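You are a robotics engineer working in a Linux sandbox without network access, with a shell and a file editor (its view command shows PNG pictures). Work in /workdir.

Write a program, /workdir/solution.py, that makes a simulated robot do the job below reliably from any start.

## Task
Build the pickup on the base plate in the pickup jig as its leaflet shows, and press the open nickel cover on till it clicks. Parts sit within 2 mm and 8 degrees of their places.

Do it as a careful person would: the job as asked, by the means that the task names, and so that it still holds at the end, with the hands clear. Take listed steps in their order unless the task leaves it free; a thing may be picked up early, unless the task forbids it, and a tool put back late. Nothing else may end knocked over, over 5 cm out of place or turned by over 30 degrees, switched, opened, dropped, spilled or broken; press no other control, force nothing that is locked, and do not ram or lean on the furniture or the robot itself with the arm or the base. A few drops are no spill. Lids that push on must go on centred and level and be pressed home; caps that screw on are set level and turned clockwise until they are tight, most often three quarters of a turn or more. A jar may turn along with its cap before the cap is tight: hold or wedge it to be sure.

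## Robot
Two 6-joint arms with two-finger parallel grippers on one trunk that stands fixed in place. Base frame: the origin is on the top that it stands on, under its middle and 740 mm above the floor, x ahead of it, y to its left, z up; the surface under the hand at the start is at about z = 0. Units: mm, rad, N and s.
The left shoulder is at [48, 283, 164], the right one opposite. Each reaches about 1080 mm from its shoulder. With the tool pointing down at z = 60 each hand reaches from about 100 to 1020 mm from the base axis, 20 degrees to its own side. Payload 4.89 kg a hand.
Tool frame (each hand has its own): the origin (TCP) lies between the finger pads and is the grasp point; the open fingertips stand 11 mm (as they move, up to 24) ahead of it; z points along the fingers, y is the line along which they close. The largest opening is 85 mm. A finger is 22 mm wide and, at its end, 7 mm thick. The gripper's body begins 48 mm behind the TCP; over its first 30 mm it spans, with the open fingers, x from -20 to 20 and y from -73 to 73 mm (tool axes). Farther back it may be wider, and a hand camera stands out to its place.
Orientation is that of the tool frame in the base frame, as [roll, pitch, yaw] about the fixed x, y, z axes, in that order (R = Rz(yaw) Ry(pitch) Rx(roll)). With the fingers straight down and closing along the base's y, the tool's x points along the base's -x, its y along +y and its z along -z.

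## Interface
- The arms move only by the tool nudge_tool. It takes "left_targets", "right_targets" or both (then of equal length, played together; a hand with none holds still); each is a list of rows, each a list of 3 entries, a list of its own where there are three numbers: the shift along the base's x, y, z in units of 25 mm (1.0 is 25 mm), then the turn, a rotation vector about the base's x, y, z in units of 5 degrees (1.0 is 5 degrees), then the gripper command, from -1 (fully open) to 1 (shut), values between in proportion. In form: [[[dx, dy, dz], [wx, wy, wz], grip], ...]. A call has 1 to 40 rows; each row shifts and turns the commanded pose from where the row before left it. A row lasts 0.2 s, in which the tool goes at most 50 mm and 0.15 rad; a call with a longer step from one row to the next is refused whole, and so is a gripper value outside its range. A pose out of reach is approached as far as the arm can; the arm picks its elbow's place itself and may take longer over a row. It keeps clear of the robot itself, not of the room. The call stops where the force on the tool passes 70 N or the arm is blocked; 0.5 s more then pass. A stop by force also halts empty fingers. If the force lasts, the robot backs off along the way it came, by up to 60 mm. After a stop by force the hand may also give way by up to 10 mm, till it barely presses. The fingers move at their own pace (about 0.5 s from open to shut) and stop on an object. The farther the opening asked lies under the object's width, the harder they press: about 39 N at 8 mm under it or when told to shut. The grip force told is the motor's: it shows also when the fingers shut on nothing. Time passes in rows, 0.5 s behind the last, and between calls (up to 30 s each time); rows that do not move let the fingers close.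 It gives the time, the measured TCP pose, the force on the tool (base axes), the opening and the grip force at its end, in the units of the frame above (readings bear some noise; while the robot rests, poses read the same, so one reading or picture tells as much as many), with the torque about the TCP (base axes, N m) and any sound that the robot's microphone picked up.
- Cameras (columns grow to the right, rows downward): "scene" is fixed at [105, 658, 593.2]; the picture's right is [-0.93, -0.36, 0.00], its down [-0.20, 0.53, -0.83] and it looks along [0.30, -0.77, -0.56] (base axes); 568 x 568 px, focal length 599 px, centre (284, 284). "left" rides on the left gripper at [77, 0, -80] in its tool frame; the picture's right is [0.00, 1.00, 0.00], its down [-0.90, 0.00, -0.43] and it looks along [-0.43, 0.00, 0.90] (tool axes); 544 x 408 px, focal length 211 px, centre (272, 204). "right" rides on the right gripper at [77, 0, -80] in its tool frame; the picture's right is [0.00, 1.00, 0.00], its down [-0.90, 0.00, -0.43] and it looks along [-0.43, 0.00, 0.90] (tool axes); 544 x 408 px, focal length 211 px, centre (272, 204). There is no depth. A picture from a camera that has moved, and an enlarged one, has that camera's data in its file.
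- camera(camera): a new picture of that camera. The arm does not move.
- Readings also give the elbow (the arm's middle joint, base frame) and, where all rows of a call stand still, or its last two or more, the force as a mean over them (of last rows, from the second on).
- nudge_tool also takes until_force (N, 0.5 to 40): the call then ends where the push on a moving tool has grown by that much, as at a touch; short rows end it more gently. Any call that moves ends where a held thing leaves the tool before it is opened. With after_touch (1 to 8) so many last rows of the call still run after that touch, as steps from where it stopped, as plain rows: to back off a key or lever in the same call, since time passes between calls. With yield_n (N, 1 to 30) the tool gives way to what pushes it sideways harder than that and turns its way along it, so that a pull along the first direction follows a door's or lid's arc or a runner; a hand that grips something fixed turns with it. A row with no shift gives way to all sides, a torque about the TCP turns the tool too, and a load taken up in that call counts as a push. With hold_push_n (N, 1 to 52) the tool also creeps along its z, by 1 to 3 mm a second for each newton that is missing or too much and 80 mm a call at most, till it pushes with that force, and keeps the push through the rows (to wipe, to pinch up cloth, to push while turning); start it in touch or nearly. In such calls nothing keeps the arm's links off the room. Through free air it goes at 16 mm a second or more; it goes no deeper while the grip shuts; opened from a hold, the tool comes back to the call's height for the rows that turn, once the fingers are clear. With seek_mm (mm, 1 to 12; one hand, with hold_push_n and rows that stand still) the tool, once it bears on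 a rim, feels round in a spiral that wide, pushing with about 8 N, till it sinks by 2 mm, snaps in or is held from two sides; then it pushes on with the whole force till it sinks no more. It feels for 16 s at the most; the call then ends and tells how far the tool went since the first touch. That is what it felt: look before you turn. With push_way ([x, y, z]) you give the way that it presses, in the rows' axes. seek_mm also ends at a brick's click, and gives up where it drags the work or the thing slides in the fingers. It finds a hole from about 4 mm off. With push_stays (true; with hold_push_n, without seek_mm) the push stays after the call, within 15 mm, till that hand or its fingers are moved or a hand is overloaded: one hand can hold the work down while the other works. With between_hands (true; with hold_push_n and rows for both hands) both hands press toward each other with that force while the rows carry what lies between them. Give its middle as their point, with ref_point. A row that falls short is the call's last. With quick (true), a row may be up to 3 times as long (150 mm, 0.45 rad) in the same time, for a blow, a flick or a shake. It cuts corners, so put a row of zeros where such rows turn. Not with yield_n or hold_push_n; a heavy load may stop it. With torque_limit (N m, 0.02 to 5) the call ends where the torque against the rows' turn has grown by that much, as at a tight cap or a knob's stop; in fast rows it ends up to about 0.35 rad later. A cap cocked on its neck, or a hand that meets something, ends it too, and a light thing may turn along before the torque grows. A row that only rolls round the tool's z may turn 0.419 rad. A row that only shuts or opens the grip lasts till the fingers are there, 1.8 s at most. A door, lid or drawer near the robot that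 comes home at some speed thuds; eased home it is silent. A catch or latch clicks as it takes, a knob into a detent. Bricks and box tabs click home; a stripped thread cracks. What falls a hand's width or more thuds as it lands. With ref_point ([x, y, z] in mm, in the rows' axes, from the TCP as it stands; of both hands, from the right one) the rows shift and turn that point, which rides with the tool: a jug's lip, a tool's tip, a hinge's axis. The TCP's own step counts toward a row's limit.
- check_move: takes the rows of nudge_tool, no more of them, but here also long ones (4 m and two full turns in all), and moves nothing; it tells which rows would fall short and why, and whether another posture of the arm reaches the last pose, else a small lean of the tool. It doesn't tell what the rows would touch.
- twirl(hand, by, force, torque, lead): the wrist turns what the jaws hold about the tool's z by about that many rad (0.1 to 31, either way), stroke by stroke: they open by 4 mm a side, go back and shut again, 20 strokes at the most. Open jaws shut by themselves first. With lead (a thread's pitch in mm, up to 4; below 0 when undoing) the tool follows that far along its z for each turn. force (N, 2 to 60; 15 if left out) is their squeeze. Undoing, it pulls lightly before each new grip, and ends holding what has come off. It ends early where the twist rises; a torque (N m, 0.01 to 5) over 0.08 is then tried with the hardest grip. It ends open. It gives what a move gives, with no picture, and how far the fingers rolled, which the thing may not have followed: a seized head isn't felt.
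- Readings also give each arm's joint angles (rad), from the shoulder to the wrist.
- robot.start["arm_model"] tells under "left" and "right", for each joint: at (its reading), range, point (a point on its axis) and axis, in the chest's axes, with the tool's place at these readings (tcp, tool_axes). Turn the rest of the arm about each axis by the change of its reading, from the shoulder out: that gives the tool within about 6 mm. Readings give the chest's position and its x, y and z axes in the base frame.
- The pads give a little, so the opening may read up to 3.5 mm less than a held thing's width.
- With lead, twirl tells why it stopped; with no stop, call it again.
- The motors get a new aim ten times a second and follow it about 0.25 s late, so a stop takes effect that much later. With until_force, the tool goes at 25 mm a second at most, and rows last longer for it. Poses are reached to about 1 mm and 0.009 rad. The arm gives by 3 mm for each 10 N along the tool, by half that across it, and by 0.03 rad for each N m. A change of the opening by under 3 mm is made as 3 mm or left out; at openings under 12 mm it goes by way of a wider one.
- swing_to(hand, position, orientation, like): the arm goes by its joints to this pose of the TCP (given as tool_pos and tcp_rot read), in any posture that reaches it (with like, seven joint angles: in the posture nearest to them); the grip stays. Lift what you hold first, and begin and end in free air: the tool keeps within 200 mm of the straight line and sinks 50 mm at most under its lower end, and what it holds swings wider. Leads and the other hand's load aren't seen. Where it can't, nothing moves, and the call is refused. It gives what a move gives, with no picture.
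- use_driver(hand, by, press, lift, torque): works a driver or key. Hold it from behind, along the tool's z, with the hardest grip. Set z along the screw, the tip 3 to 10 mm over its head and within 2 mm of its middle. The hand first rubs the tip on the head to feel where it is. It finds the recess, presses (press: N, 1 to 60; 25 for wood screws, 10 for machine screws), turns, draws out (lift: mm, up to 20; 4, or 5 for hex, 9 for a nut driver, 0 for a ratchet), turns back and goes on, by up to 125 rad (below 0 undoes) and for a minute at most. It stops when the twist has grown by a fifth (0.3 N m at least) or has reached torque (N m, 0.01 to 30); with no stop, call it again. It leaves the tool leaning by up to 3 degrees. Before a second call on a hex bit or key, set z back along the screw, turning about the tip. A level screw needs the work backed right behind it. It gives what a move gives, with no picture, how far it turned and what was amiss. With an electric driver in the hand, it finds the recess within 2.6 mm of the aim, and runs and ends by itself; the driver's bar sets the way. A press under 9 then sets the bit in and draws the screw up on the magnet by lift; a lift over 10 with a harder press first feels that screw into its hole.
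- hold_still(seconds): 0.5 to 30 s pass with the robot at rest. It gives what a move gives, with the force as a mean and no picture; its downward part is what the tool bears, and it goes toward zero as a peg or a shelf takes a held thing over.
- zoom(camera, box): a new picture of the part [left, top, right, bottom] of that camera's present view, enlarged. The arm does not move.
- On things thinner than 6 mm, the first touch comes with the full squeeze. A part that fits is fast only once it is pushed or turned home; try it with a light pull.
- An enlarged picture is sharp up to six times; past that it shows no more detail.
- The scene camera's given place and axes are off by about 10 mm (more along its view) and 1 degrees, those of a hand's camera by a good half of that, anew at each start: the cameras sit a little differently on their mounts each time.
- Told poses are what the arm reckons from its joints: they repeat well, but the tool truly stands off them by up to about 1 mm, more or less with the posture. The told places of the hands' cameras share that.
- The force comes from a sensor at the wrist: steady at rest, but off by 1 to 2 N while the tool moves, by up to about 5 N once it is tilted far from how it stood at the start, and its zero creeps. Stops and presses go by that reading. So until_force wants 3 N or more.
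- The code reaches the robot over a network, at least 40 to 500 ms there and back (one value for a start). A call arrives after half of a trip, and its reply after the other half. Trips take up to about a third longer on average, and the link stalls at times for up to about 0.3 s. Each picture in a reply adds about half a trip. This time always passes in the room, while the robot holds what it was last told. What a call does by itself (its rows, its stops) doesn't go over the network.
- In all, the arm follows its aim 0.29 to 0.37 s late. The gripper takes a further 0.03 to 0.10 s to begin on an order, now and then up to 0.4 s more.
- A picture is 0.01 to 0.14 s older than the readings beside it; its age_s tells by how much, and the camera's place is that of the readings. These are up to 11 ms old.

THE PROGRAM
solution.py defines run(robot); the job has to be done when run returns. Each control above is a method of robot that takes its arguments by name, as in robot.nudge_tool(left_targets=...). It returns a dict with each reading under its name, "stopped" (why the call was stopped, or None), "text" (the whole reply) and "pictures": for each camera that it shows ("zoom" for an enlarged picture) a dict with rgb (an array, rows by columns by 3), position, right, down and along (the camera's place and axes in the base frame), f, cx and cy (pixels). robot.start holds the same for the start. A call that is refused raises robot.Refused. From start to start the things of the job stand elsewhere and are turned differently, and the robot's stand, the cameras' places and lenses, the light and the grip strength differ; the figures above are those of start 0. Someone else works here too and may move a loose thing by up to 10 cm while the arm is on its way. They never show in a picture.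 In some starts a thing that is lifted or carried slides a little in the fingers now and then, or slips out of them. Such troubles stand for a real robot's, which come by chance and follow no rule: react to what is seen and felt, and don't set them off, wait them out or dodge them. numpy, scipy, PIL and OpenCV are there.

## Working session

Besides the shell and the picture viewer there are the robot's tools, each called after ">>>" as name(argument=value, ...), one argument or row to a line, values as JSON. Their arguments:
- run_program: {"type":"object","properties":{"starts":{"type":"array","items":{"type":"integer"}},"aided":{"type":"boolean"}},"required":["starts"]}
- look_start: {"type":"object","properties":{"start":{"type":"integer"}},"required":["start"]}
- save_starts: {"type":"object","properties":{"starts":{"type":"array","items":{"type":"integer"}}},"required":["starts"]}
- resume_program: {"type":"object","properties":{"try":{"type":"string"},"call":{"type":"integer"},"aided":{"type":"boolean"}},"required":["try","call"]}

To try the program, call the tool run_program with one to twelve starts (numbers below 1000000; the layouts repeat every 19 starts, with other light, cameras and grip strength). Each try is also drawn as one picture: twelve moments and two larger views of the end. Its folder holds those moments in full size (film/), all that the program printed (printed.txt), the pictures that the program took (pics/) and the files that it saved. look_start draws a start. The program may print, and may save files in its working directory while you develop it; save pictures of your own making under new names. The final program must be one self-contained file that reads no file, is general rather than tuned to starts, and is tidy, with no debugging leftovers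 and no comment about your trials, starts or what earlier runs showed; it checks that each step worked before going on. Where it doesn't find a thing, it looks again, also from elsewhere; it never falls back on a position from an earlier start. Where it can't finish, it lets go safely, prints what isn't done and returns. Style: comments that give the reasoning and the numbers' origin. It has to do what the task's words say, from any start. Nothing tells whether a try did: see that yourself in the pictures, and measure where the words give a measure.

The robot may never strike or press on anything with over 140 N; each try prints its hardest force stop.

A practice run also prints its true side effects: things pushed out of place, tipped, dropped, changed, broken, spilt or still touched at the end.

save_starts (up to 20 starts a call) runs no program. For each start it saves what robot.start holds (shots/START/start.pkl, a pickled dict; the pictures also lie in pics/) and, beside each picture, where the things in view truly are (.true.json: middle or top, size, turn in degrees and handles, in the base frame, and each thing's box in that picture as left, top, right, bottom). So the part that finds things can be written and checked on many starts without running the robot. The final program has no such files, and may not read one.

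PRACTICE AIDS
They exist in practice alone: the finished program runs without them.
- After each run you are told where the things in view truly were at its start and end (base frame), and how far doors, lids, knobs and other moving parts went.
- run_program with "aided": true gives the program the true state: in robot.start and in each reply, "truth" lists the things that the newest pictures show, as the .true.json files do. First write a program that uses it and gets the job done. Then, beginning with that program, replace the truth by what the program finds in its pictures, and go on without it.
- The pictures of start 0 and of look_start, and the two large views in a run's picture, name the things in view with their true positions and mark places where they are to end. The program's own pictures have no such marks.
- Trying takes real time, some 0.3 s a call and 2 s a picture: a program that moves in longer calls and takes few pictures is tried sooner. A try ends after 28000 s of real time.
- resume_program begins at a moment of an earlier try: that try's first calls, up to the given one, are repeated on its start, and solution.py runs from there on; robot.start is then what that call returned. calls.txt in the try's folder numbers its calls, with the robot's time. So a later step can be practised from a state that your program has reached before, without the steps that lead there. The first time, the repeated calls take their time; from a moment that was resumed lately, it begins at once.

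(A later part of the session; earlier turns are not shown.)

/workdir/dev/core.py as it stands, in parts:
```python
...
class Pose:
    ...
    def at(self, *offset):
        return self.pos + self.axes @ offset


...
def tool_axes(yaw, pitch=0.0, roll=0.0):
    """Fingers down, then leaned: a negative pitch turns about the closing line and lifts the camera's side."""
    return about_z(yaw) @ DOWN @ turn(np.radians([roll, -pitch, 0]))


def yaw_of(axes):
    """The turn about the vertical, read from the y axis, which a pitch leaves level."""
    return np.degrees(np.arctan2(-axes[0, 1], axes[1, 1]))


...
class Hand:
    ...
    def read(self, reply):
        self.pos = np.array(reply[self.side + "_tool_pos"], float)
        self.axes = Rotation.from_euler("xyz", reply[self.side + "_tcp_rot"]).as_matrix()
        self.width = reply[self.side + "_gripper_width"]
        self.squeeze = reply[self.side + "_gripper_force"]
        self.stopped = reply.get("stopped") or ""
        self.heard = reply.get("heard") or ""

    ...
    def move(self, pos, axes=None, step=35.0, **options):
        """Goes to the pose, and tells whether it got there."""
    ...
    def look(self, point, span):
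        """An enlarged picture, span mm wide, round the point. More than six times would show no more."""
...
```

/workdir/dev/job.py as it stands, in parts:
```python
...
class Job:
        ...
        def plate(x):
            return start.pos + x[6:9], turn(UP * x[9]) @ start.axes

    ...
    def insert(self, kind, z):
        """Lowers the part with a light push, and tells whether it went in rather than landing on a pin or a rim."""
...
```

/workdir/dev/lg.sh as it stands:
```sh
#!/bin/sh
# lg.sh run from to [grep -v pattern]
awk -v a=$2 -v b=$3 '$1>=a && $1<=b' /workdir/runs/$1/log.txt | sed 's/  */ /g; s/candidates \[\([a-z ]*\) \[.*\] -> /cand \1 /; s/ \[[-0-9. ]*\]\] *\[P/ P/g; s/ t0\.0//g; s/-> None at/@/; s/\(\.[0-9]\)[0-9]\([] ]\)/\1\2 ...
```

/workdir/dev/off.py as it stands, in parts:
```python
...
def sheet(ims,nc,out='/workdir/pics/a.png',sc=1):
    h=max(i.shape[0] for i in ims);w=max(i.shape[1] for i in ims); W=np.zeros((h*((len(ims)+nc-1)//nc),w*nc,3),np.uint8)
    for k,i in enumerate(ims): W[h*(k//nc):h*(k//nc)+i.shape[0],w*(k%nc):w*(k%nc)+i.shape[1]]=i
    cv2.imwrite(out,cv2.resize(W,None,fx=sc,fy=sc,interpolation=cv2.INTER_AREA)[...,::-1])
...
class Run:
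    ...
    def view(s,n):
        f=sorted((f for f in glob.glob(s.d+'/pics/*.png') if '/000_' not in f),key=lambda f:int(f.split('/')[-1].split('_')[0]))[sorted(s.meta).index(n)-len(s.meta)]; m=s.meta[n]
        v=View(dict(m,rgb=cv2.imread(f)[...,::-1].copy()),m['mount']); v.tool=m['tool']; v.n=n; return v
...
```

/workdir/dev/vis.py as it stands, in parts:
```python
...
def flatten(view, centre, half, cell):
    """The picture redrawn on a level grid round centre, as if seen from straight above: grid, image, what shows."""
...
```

View /workdir/pics/a.png

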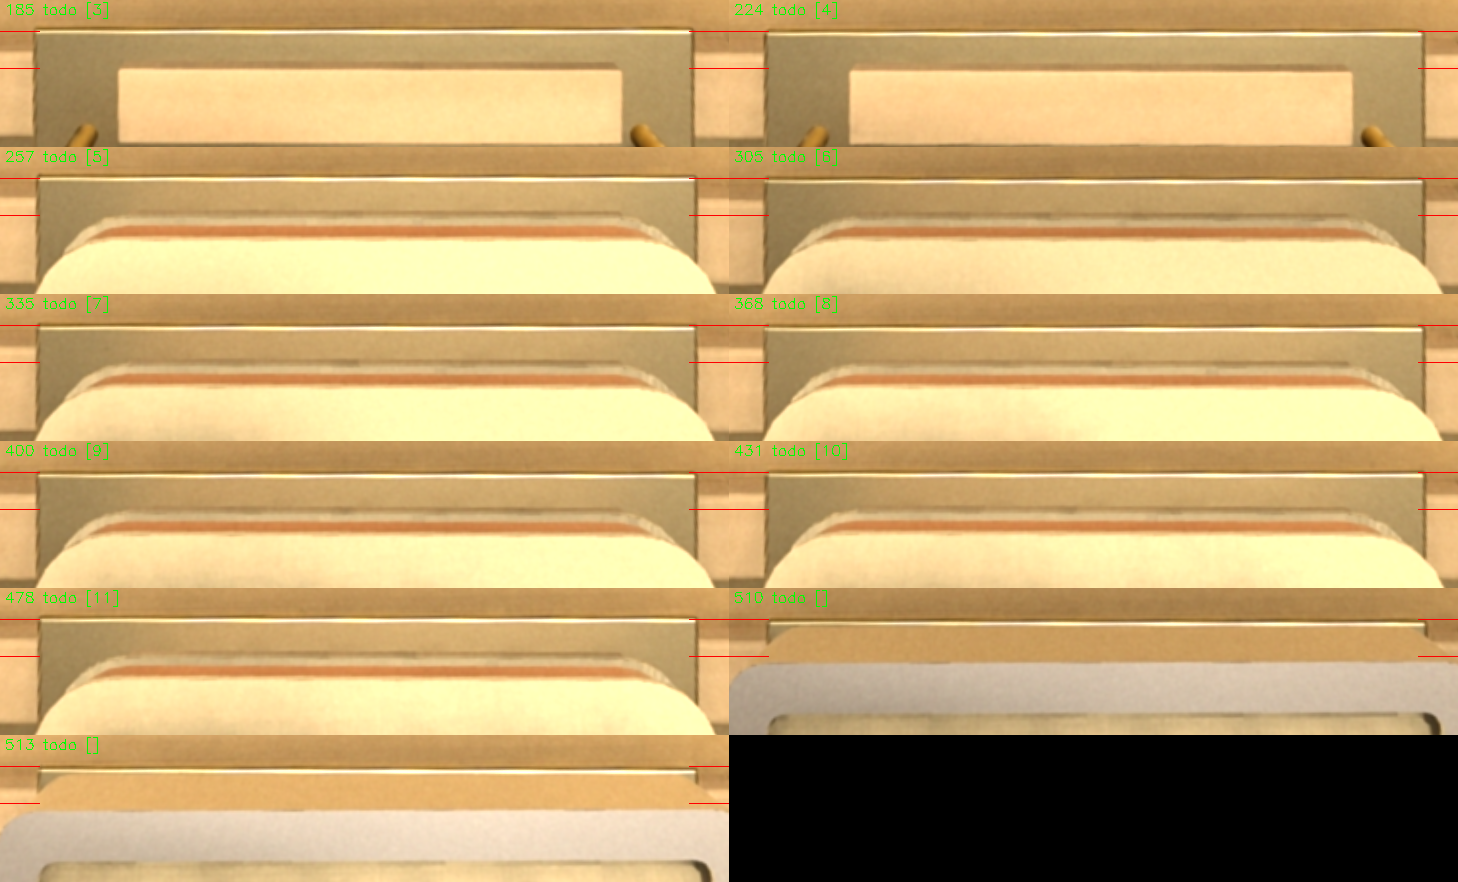

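```bash
cd /workdir && for r in runs/04[2-8]*; do echo "== $r"; cut -c1-230 $r/printed.txt | head -14; done; cat dev/e_truth3.py dev/e_truth4.py | head -40; W=150 sh dev/lg.sh 050_start156 497 520 "slug"
```

```text
== runs/042_start130
before bar(336,-2,28,-90) base(341,-14,24,-90) maple(325,0,28,88) maple(350,-1,28,-90) nicke(335,-1,36,90) screw(345,-1,35,90) slug(327,-1,35,90)
click True
after bar(336,-2,28,-90) base(341,-14,24,-90) maple(324,0,28,88) maple(350,-1,28,-90) nicke(335,-1,35,90) screw(345,-1,35,90) slug(327,-1,35,90)
 calls 19 t 963.6 retries 0
== runs/043_start130
sl ba(336,-2,-90) ba(341,-14,-90) ma(323,-1,90) ma(349,-1,-90) sc(345,-1,90) sl(327,-1,90)
sl ba(336,-2,-90) ba(341,-14,-90) ma(323,-1,90) ma(349,-1,-90) sc(345,-1,90) sl(327,-1,90)
sl ba(335,-2,-89) ba(341,-14,-90) ma(322,-1,91) ma(349,0,-90) sc(344,-1,91) sl(326,-1,90)
sl ba(335,-2,-89) ba(341,-14,-90) ma(322,-1,91) ma(349,0,-90) sc(344,-1,91) sl(326,-1,90)
sl ba(335,-2,-89) ba(341,-14,-90) ma(322,-1,91) ma(349,0,-90) sc(344,-1,91) sl(326,-1,90)
sl ba(335,-2,-89) ba(341,-14,-89) ma(322,-1,91) ma(349,0,-89) sc(344,-1,91) sl(326,-1,90)
co ba(335,-2,-89) ba(341,-14,-90) ma(322,-1,91) ma(349,0,-89) sc(344,-1,91) sl(326,-1,90)
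end ba(335,-2,-90) ba(341,-14,-90) ma(322,-1,90) ma(349,-1,-90) ni(335,-1,91) sc(345,-1,90) sl(326,-1,90)
 calls 310 t 732.0 retries 0
== runs/044_start130
now ba(341,-14,-90) ma(323,-1,90) sc(345,-1,90) sl(327,-1,90)
later ba(341,-14,-90) ma(323,-1,90) sc(345,-1,90) sl(327,-1,90)
 calls 14 t 752.2 retries 0
== runs/045_start130
now ba(341,-14,-90) ma(323,-1,90) sc(345,-1,90) sl(327,-1,90)
later ba(341,-14,-90) ma(323,-1,90) sc(345,-1,90) sl(327,-1,90)
 calls 14 t 1007.8 retries 0
== runs/046_start130
now ba(341,-14,-90) ni(335,-1,90) sc(345,-1,90) sl(327,-1,90)
 calls 6 t 936.9 retries 0
== runs/047_start130
above ba(341,-14,24,-90) ma(323,-1,28,90) ni(336,-1,54,90) sc(345,-1,35,90) sl(327,-1,35,90)
in ba(341,-14,24,-90) ni(336,-1,36,90) sc(345,-1,35,90) sl(327,-1,35,90)
open ba(341,-14,24,-90) ni(335,-1,36,90) sc(345,-1,35,90) sl(327,-1,35,90)
up ba(341,-14,24,-90) ni(335,-1,36,90) sc(345,-1,35,90) sl(327,-1,35,90)
 calls 9 t 934.7 retries 0
== runs/048_start130
above ba(341,-14,24,-90) ma(323,-1,28,90) ni(336,-1,54,90) sc(345,-1,35,90) sl(327,-1,35,90)
(0, 0) True [-0.5  0.8  1.1] ba(341,-14,24,-90) ni(335,-1,54,90) sc(345,-1,35,90) sl(327,-1,35,90)
(0, 0) True [0.2 0.5 1.7] ba(341,-14,24,-90) ni(335,-1,51,90) sc(345,-1,35,90) sl(327,-1,35,90)
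(0.6, 0) True [0.5 0.6 1.3] ba(341,-14,24,-90) ni(335,-1,52,90) sc(345,-1,35,90) sl(327,-1,35,90)
(-0.6, 0) False [0.6 0.4 1.6] ba(341,-14,24,-90) ni(332,-2,43,90) sc(344,-1,35,91) sl(327,-1,35,90)
Traceback (most recent call last):
  File "solution.py", line 1340, in run
    with contextlib.redirect_stdout(out): _run(Spy(robot))
                                          ~~~~^^^^^^^^^^^^
  File "solution.py", line 1238, in run
    job.build()
    ~~~~~~~~~^^
  File "solution.py", line 1369, in exp
    h.move([*h.aim[:2],top[2]],step=2); tell(job,'%s %s %s'%(d,ok,f))
def tell(job,tag):
    h=job.hand; job.rise(); out={}
    for dx in (0,-25):
        h.move([job.plate.pos[0]+dx,job.plate.pos[1],220],DOWN)
        r=h.robot.camera(camera=h.side)
        for t in r.get('truth') or []:
            if t['name'] in ('bar magnet','maple spacer','cream slug coil','black screw coil','open nickel cover','pickup base plate'): out[(t['name'].split()[-2][:2],*t['centre'][:2],t['yaw'])]=1
    print(tag,' '.join('%s(%d,%d,%d)'%k for k in sorted(out) if abs(k[1]-335)<20 and abs(k[2])<20))
def exp(job):
    tell(job,'now')
def tell(job,tag):
    h=job.hand; out={}
    r=h.robot.camera(camera=h.side)
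    for t in r.get('truth') or []:
        if t['name'] in ('bar magnet','maple spacer','cream slug coil','black screw coil','open nickel cover','pickup base plate'): out[(t['name'].split()[-2][:2],*t['centre'],t['yaw'])]=1
    print(tag,' '.join('%s(%d,%d,%d,%d)'%k for k in sorted(out) if abs(k[1]-335)<20 and abs(k[2])<20))
def exp(job):
    h=job.hand; h.aim=np.array([334.82,-1.37,h.pos[2]])
    tell(job,'above')
    job.insert('cover',47.46); tell(job,'in')
    job.held,h.loaded=None,False
    h.open_to(h.width+8); tell(job,'open')
    h.move(h.aim+UP*20,step=5); tell(job,'up')
 497 match cover d[0.0 0.0 0.0] s0.9 fit P(366.3 101.6 92.1 y0.0 t0.2 s0.84)
 498 match cream coil d[0.3 -0.3 0.0] s0.7 fit P(327.7 101.3 40.8 y-0.1 s0.79)
 498 match black coil d[0.3 -0.3 0.0] s0.9 fit P(345.7 101.3 40.8 y-0.1 s0.86)
 500 match cover d[0.0 -0.3 0.0] s0.8 fit P(366.4 100.6 77.4 y0.1 t0.4 s0.85)
 501 match cream coil d[-0.3 -0.3 0.0] s0.6 fit P(327.6 101.2 40.8 y-0.1 s0.78)
 501 match black coil d[-0.3 0.0 0.0] s0.9 fit P(345.6 101.3 40.8 y-0.1 s0.90)
 503 line_up [cover(0, 0)] @ [337.7 101.7 65.4] F [0.4 0.6 0.7] w 72.8 q 30.6 
 504 lower [[337.3 101.6 44.1] 6 0.7] -> 2.7 at [337.2 101.7 46.9] F [-0.1 -0.6 1.3] w 72.8 q 30.8 STOP
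 504 insert [cover 46.6] -> True
 505 open_to [80.8] @ [337.2 101.7 46.8] F [-0.1 0.1 0.2] w 81.6 q 0.2 
 510 match cover d[0.0 0.3 0.0] s0.9 fit P(336.8 101.5 44.3 y0.2 s0.95)
 510 seated [cover(0, 0) V510] -> True
 513 match cover d[0.3 0.3 0.0] s0.9 fit P(336.9 101.5 44.3 y0.2 s0.94)
 513 > press [P(336.9 101.5 44.3 y0.2 s0.94) 32] t=694
 514 open_to [42] @ [366.4 101.0 94.8] F [-0.7 0.1 0.3] w 41.6 q 0.1 
 516 !! snap stopped in row 35 (right hand): the force on the tool changed by as much as was asked; the commanded pose now lies on the row's line, as 
 516 lower [[336.9 101.5 47.2] 32 0.7] -> 17.7 at [337.0 101.2 65.0] F [-1.1 0.4 4.4] w 41.6 q 0.2 STOP
 518 press -> True
 519 END t=712 mount [ -4.9 -5.2 4.8 -7.7 5.6 -12.6] P(336.6 101.3 25.8 y-0.1 s0.00)
```

```bash
cd /workdir; sed -n '501,507p' runs/050_start156/calls.txt; cat > solution.py <<'E'
def run(robot):
    robot.hold_still(seconds=0.5)
E
```

```text
501 676.9 s zoom
502 678.7 s nudge_tool
503 680.1 s nudge_tool
504 687.2 s nudge_tool
505 688.4 s nudge_tool
506 690.4 s nudge_tool
507 691.7 s nudge_tool
```

>>> resume_program(
  try="050_start156",
  call=504,
)

```text
start 156: the program ran to its end; ended at 688 s after 1 calls; force stops 0; side effects: hb cover is still touched; picture: runs/051_start156/film.png
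truly, at the start (base frame, mm): bar magnet middle [320.0, 250.0, 16.0], turned -90.0 degrees; maple spacer middle [278.0, 250.0, 16.0], turned -90.0 degrees; maple spacer middle [360.0, 249.0, 16.0], turned -86.0 degrees; cream slug coil middle [414.0, -42.0, 6.0], turned -130.0 degrees; black screw coil middle [208.0, -7.0, 6.0], turned 85.0 degrees; pole slug middle [432.0, 11.0, 7.0], turned -99.0 degrees; open nickel cover middle [451.0, 147.0, 9.0], turned 107.0 degrees; pickup leaflet middle [623.0, 120.0, 133.0], turned -91.0 degrees; resonator leaflet middle [629.0, -500.0, 133.0], turned -90.0 degrees; brass tuner washer middle [400.0, 440.0, 15.0], turned -90.0 degrees; brass tuner washer middle [400.0, 480.0, 15.0], turned -90.0 degrees; brass thumb screw middle [320.0, -347.0, 62.0], turned -90.0 degrees; cracked bridge middle [355.0, -250.0, 8.0], turned -90.0 degrees; brass tuner washer middle [400.0, 520.0, 15.0], turned -90.0 degrees; white bone nut middle [465.0, 575.0, 5.0], turned -90.0 degrees; cover plate middle [320.0, -420.0, 66.0], turned -90.0 degrees
truly, at the end (base frame, mm): cream slug coil middle [327.0, 101.0, 36.0], turned -90.0 degrees; black screw coil middle [345.0, 102.0, 35.0], turned 90.0 degrees; pole slug middle [327.0, 87.0, 39.0], turned -163.0 degrees; pole slug middle [327.0, 126.0, 39.0], turned 79.0 degrees; pole slug middle [327.0, 76.0, 39.0], turned -136.0 degrees; pole slug middle [327.0, 106.0, 39.0], turned -101.0 degrees; pole slug middle [327.0, 97.0, 39.0], turned -179.0 degrees; pole slug middle [327.0, 117.0, 39.0], turned 131.0 degrees; open nickel cover middle [335.0, 101.0, 36.0], turned 90.0 degrees; pickup base plate middle [341.0, 88.0, 24.0], turned -90.0 degrees; pickup leaflet middle [623.0,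 120.0, 133.0], turned -91.0 degrees; ukulele tuner middle [319.0, 418.0, 21.0], turned -90.0 degrees; brass tuner washer middle [400.0, 440.0, 15.0], turned -90.0 degrees; ukulele tuner middle [319.0, 468.0, 21.0], turned -90.0 degrees; tuner nut middle [250.0, 468.0, 3.0], turned -90.0 degrees; brass tuner washer middle [400.0, 480.0, 15.0], turned -90.0 degrees
```

```bash
cd /workdir && cat > dev/e_sp.py <<'E'
def tell(job,tag):
    h=job.hand; out={}
    r=h.robot.camera(camera=h.side)
    for t in r.get('truth') or []:
        if t['name'] in ('bar magnet','maple spacer','cream slug coil','black screw coil','open nickel cover','pickup base plate'): out[(t['name'].split()[-2][:2],*t['centre'],t['yaw'])]=1
    print(tag,' '.join('%s(%d,%d,%d,%d)'%k for k in sorted(out) if abs(k[1]-job.plate.pos[0])<20 and abs(k[2]-job.plate.pos[1])<20))
def exp(job):
    h=job.hand
    h.move([*h.aim[:2],70],step=1.5); tell(job,'up')
    h.move(h.aim+[30,0,25],step=8); tell(job,'aside'); h.look(job.plate.at(0,0,8),105)
    job.held,h.loaded=None,False; job.hand=None
E
python dev/res.py 050_start156 504 dev/e_sp.py; sed -i 's/^    j = ST\[.job.\]; say(.END.*$/    j = ST["job"]/' solution.py
```

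```text
(no output)
```

>>> resume_program(
  try="050_start156",
  call=504,
  aided=true,
)

```text
start 156: the program ran to its end; ended at 695 s after 6 calls; force stops 0; side effects: none; picture: runs/052_start156/film.png
truly, at the start (base frame, mm): bar magnet middle [320.0, 250.0, 16.0], turned -90.0 degrees; maple spacer middle [278.0, 250.0, 16.0], turned -90.0 degrees; maple spacer middle [360.0, 249.0, 16.0], turned -86.0 degrees; cream slug coil middle [414.0, -42.0, 6.0], turned -130.0 degrees; black screw coil middle [208.0, -7.0, 6.0], turned 85.0 degrees; pole slug middle [432.0, 11.0, 7.0], turned -99.0 degrees; open nickel cover middle [451.0, 147.0, 9.0], turned 107.0 degrees; pickup leaflet middle [623.0, 120.0, 133.0], turned -91.0 degrees; resonator leaflet middle [629.0, -500.0, 133.0], turned -90.0 degrees; brass tuner washer middle [400.0, 440.0, 15.0], turned -90.0 degrees; brass tuner washer middle [400.0, 480.0, 15.0], turned -90.0 degrees; brass thumb screw middle [320.0, -347.0, 62.0], turned -90.0 degrees; cracked bridge middle [355.0, -250.0, 8.0], turned -90.0 degrees; brass tuner washer middle [400.0, 520.0, 15.0], turned -90.0 degrees; white bone nut middle [465.0, 575.0, 5.0], turned -90.0 degrees; cover plate middle [320.0, -420.0, 66.0], turned -90.0 degrees
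truly, at the end (base frame, mm): cream slug coil middle [327.0, 101.0, 35.0], turned -90.0 degrees; black screw coil middle [345.0, 102.0, 35.0], turned 90.0 degrees; pole slug middle [327.0, 87.0, 38.0], turned -163.0 degrees; pole slug middle [327.0, 126.0, 38.0], turned 79.0 degrees; pole slug middle [327.0, 76.0, 38.0], turned -136.0 degrees; pole slug middle [326.0, 106.0, 38.0], turned -101.0 degrees; pole slug middle [327.0, 97.0, 38.0], turned -179.0 degrees; pole slug middle [327.0, 117.0, 38.0], turned 131.0 degrees; open nickel cover middle [335.0, 101.0, 36.0], turned 90.0 degrees; pickup base plate middle [341.0, 88.0, 24.0], turned -90.0 degrees; pickup leaflet middle [623.0, 120.0, 133.0], turned -91.0 degrees; ukulele tuner middle [319.0, 418.0, 21.0], turned -90.0 degrees; brass tuner washer middle [400.0, 440.0, 15.0], turned -90.0 degrees; ukulele tuner middle [319.0, 468.0, 21.0], turned -90.0 degrees; brass tuner washer middle [400.0, 480.0, 15.0], turned -90.0 degrees; tuner nut middle [250.0, 468.0, 3.0], turned -90.0 degrees
up ba(341,88,24,-90) ni(335,101,36,90) sc(345,102,35,90) sl(327,101,35,-90)
aside ba(341,88,24,-90) ni(335,101,36,90) sc(345,102,35,90) sl(327,101,35,-90)
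 calls 6 t 694.6 retries 0
```

```bash
cd /workdir && python dev/res.py 050_start156 503 dev/e_sp.py; sed -i 's/^    j = ST\[.job.\]; say(.END.*$/    j = ST["job"]/' solution.py; grep -o "'grip': [-0-9.]*" solution.py
```

```text
'grip': -0.48235294117647065
```

>>> resume_program(
  try="050_start156",
  call=504,
  aided=true,
)

```text
start 156: the program ran to its end; ended at 695 s after 6 calls; force stops 0; side effects: hb cover is still touched; picture: runs/053_start156/film.png
truly, at the start (base frame, mm): bar magnet middle [320.0, 250.0, 16.0], turned -90.0 degrees; maple spacer middle [278.0, 250.0, 16.0], turned -90.0 degrees; maple spacer middle [360.0, 249.0, 16.0], turned -86.0 degrees; cream slug coil middle [414.0, -42.0, 6.0], turned -130.0 degrees; black screw coil middle [208.0, -7.0, 6.0], turned 85.0 degrees; pole slug middle [432.0, 11.0, 7.0], turned -99.0 degrees; open nickel cover middle [451.0, 147.0, 9.0], turned 107.0 degrees; pickup leaflet middle [623.0, 120.0, 133.0], turned -91.0 degrees; resonator leaflet middle [629.0, -500.0, 133.0], turned -90.0 degrees; brass tuner washer middle [400.0, 440.0, 15.0], turned -90.0 degrees; brass tuner washer middle [400.0, 480.0, 15.0], turned -90.0 degrees; brass thumb screw middle [320.0, -347.0, 62.0], turned -90.0 degrees; cracked bridge middle [355.0, -250.0, 8.0], turned -90.0 degrees; brass tuner washer middle [400.0, 520.0, 15.0], turned -90.0 degrees; white bone nut middle [465.0, 575.0, 5.0], turned -90.0 degrees; cover plate middle [320.0, -420.0, 66.0], turned -90.0 degrees
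truly, at the end (base frame, mm): cream slug coil middle [327.0, 101.0, 35.0], turned -90.0 degrees; black screw coil middle [345.0, 102.0, 35.0], turned 90.0 degrees; pole slug middle [327.0, 87.0, 38.0], turned -163.0 degrees; pole slug middle [327.0, 126.0, 38.0], turned 79.0 degrees; pole slug middle [327.0, 76.0, 38.0], turned -136.0 degrees; pole slug middle [326.0, 106.0, 38.0], turned -101.0 degrees; pole slug middle [327.0, 97.0, 38.0], turned -179.0 degrees; pole slug middle [327.0, 117.0, 38.0], turned 131.0 degrees; open nickel cover middle [365.0, 101.0, 83.0], turned 90.0 degrees; pickup base plate middle [341.0, 88.0, 24.0], turned -90.0 degrees; pickup leaflet middle [623.0, 120.0, 133.0], turned -91.0 degrees; ukulele tuner middle [319.0, 418.0, 21.0], turned -90.0 degrees; brass tuner washer middle [400.0, 440.0, 15.0], turned -90.0 degrees; ukulele tuner middle [319.0, 468.0, 21.0], turned -90.0 degrees; brass tuner washer middle [400.0, 480.0, 15.0], turned -90.0 degrees; tuner nut middle [250.0, 468.0, 3.0], turned -90.0 degrees
up ba(341,88,24,-90) ni(335,101,58,90) sc(345,102,35,90) sl(327,101,35,-90)
aside ba(341,88,24,-90) sc(345,102,35,90) sl(327,101,35,-90)
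 calls 6 t 694.6 retries 0
```

```bash
cd /workdir && ls runs/053_start156/pics | tail -4; python - <<'E'
exec(open('/workdir/dev/off.py').read())
a=Run('053_start156'); b=Run('050_start156'); ims=[]
for R,n in ((b,501),(a,sorted(a.meta)[-1])):
    v=R.view(n); P=np.array([336.32,100.79,25.82])
    grid,flat,_=flatten(v,P+[-16,0,0],(8,40),0.08)
    im=np.clip((flat**2-8)*1.6,0,255).astype(np.uint8).copy()
    for u in (-20.58,-16.6): 
        r=int(round((u+16)/0.08+im.shape[0]//2)); im[r,:40]=(255,0,0); im[r,-40:]=(255,0,0)
    ims.append(im)
sheet(ims,1)
E
```

```text
558_right.json
558_right.png
559_zoom.json
559_zoom.png
```

View /workdir/pics/a.png

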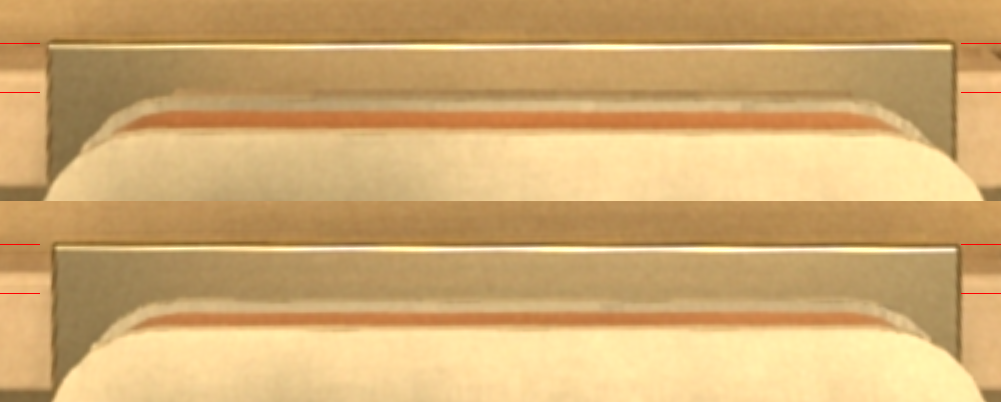

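```bash
cd /workdir && cat > dev/e_sp.py <<'E'
def tell(job,tag):
    h=job.hand; out={}
    r=h.robot.camera(camera=h.side)
    for t in r.get('truth') or []:
        if t['name'] in ('bar magnet','maple spacer','cream slug coil','black screw coil','open nickel cover','pickup base plate'): out[(t['name'].split()[-2][:2],*t['centre'],t['yaw'])]=1
    print(tag,' '.join('%s(%d,%d,%d,%d)'%k for k in sorted(out) if abs(k[1]-job.plate.pos[0])<20 and abs(k[2]-job.plate.pos[1])<20))
def peek(job):
    h=job.hand; ax=h.aim_axes
    h.move([*h.aim[:2],70],step=1.5); h.move([*h.aim[:2],80],step=5)
    h.move([job.plate.pos[0]+10,job.plate.pos[1],80],tool_axes(yaw_of(ax),25),step=8); tell(job,'peek'); h.look(job.plate.at(-10,0,4),90)
    job.held,h.loaded=None,False; job.hand=None
def exp(job):
    h=job.hand
    print(job.insert('cover',46.62),h.pos,h.force)
    peek(job)
E
python dev/res.py 050_start156 503 dev/e_sp.py; sed -i 's/^    j = ST\[.job.\]; say(.END.*$/    j = ST["job"]/' solution.py
```

```text
(no output)
```

>>> resume_program(
  try="050_start156",
  call=503,
  aided=true,
)

```text
start 156: the program ran to its end; ended at 696 s after 7 calls; force stops 0; side effects: hb cover is still touched; picture: runs/054_start156/film.png
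truly, at the start (base frame, mm): bar magnet middle [320.0, 250.0, 16.0], turned -90.0 degrees; maple spacer middle [278.0, 250.0, 16.0], turned -90.0 degrees; maple spacer middle [360.0, 249.0, 16.0], turned -86.0 degrees; cream slug coil middle [414.0, -42.0, 6.0], turned -130.0 degrees; black screw coil middle [208.0, -7.0, 6.0], turned 85.0 degrees; pole slug middle [432.0, 11.0, 7.0], turned -99.0 degrees; open nickel cover middle [451.0, 147.0, 9.0], turned 107.0 degrees; pickup leaflet middle [623.0, 120.0, 133.0], turned -91.0 degrees; resonator leaflet middle [629.0, -500.0, 133.0], turned -90.0 degrees; brass tuner washer middle [400.0, 440.0, 15.0], turned -90.0 degrees; brass tuner washer middle [400.0, 480.0, 15.0], turned -90.0 degrees; brass thumb screw middle [320.0, -347.0, 62.0], turned -90.0 degrees; cracked bridge middle [355.0, -250.0, 8.0], turned -90.0 degrees; brass tuner washer middle [400.0, 520.0, 15.0], turned -90.0 degrees; white bone nut middle [465.0, 575.0, 5.0], turned -90.0 degrees; cover plate middle [320.0, -420.0, 66.0], turned -90.0 degrees
truly, at the end (base frame, mm): maple spacer middle [323.0, 103.0, 28.0], turned -90.0 degrees; cream slug coil middle [327.0, 101.0, 35.0], turned -90.0 degrees; black screw coil middle [345.0, 102.0, 35.0], turned 90.0 degrees; pole slug middle [327.0, 86.0, 38.0], turned -163.0 degrees; pole slug middle [327.0, 126.0, 38.0], turned 79.0 degrees; pole slug middle [326.0, 76.0, 38.0], turned -131.0 degrees; pole slug middle [326.0, 106.0, 38.0], turned -101.0 degrees; pole slug middle [327.0, 97.0, 38.0], turned -179.0 degrees; pole slug middle [326.0, 117.0, 38.0], turned 130.0 degrees; open nickel cover middle [349.0, 101.0, 70.0], turned 90.0 degrees; pickup base plate middle [341.0, 88.0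, 24.0], turned -90.0 degrees; pickup leaflet middle [623.0, 120.0, 133.0], turned -91.0 degrees; ukulele tuner middle [319.0, 418.0, 21.0], turned -90.0 degrees; brass tuner washer middle [400.0, 440.0, 15.0], turned -90.0 degrees; ukulele tuner middle [319.0, 468.0, 21.0], turned -90.0 degrees; tuner nut middle [250.0, 468.0, 3.0], turned -90.0 degrees
True [337.1 101.6  46.8] [-0.5  0.   2. ]
peek ba(336,101,28,89) ba(341,88,24,-90) ma(323,103,28,-90) ma(349,102,28,-90) ni(349,101,70,90) sc(345,102,35,90) sl(327,101,35,-90)
 calls 7 t 695.5 retries 0
```

```bash
cd /workdir && cat > dev/st8.py <<'E'
# cover: aim (coils' middle) against plate before the coils, seated cover, misses
exec(open('/workdir/dev/off.py').read())
import re
P=lambda l:np.array([float(x) for x in re.search(r'fit P\((\S+) (\S+) \S+ y(\S+)',l).groups()])
A=[]
for d in sorted(sum((glob.glob('/workdir/runs/%s_*'%p) for p in ('036','037','038','039','040','049','050')),[])):
    R=Run(d.split('/')[-1]); L=R.log; st=[e for e in R.ev if e[0]=='state']
    idx=[i for i,l in enumerate(L) if 'line_up [cover' in l]
    seat=[P(l) for l in L[idx[-1]:] if 'match cover' in l and 'fit' in l]
    if not seat: continue
    seat=seat[0]
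    for i in idx:
        n=int(L[i].split()[0]); s=[e for e in st if e[1]<=n][-1][2]
        cc=P([l for l in L[:i] if 'match cream coil' in l and 'fit' in l][-1]); bc=P([l for l in L[:i] if 'match black coil' in l and 'fit' in l][-1])
        t0=np.array([float(x) for x in re.search(r' at \[(\S+) (\S+)',L[i]).groups()]); t1=np.array([float(x) for x in re.search(r' at \[(\S+) (\S+)',L[i+1]).groups()])
        left=float(re.search(r'-> (\S+)',L[i+1])[1]); mid=(cc+bc)/2
        A.append((left,*(seat-mid)[:2],(seat[2]-mid[2]+90)%180-90,bc[0]-cc[0],bc[1]-cc[1],*(t1-t0),int(d.split('start')[1])))
A=np.array(A); ok=A[:,0]<8
print('left, seat-aim x y yaw, coil gap x y, tool drift x y')
print('ok',ok.sum(),A[ok].mean(0),A[ok].std(0)); print(A[~ok]); print(A[np.isin(A[:,-1],(130,135,154,156))])
E
python dev/st8.py
```

```text
Traceback (most recent call last):
  File "/workdir/dev/st8.py", line 9, in <module>
    seat=[P(l) for l in L[idx[-1]:] if 'match cover' in l and 'fit' in l]
                          ~~~^^^^
IndexError: list index out of range
```

```bash
cd /workdir && ls dev && wc -l dev/core.py dev/vis.py dev/job.py && cat dev/mk.sh
```

```text
cal0.py
cal1.py
cal2.py
collect.py
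core.py
core1.py
e_press.py
e_sp.py
e_truth.py
e_truth2.py
e_truth3.py
e_truth4.py
e_truth5.py
job.py
job1.py
lg.sh
lib0.py
log.py
m0.npy
m2_0.npy
m2_1.npy
mech.py
mk.sh
mont.py
mounts.pkl
off.py
old
plot.py
pv.py
reconf.py
refing.py
rehold.py
res.py
sm.py
sp.py
st.py
st2.py
st3.py
st4.py
st5.py
st6.py
st7.py
st8.py
t_ov.py
t_ov2.py
tr.py
vis.py
vis0.py
vis1.py
  219 dev/core.py
  268 dev/vis.py
  772 dev/job.py
 1259 total
#!/bin/sh
cd /workdir && cat dev/core.py dev/vis.py dev/job.py dev/log.py > solution.py && python -m pyflakes solution.py 2>/dev/null; python -c "import solution"
```

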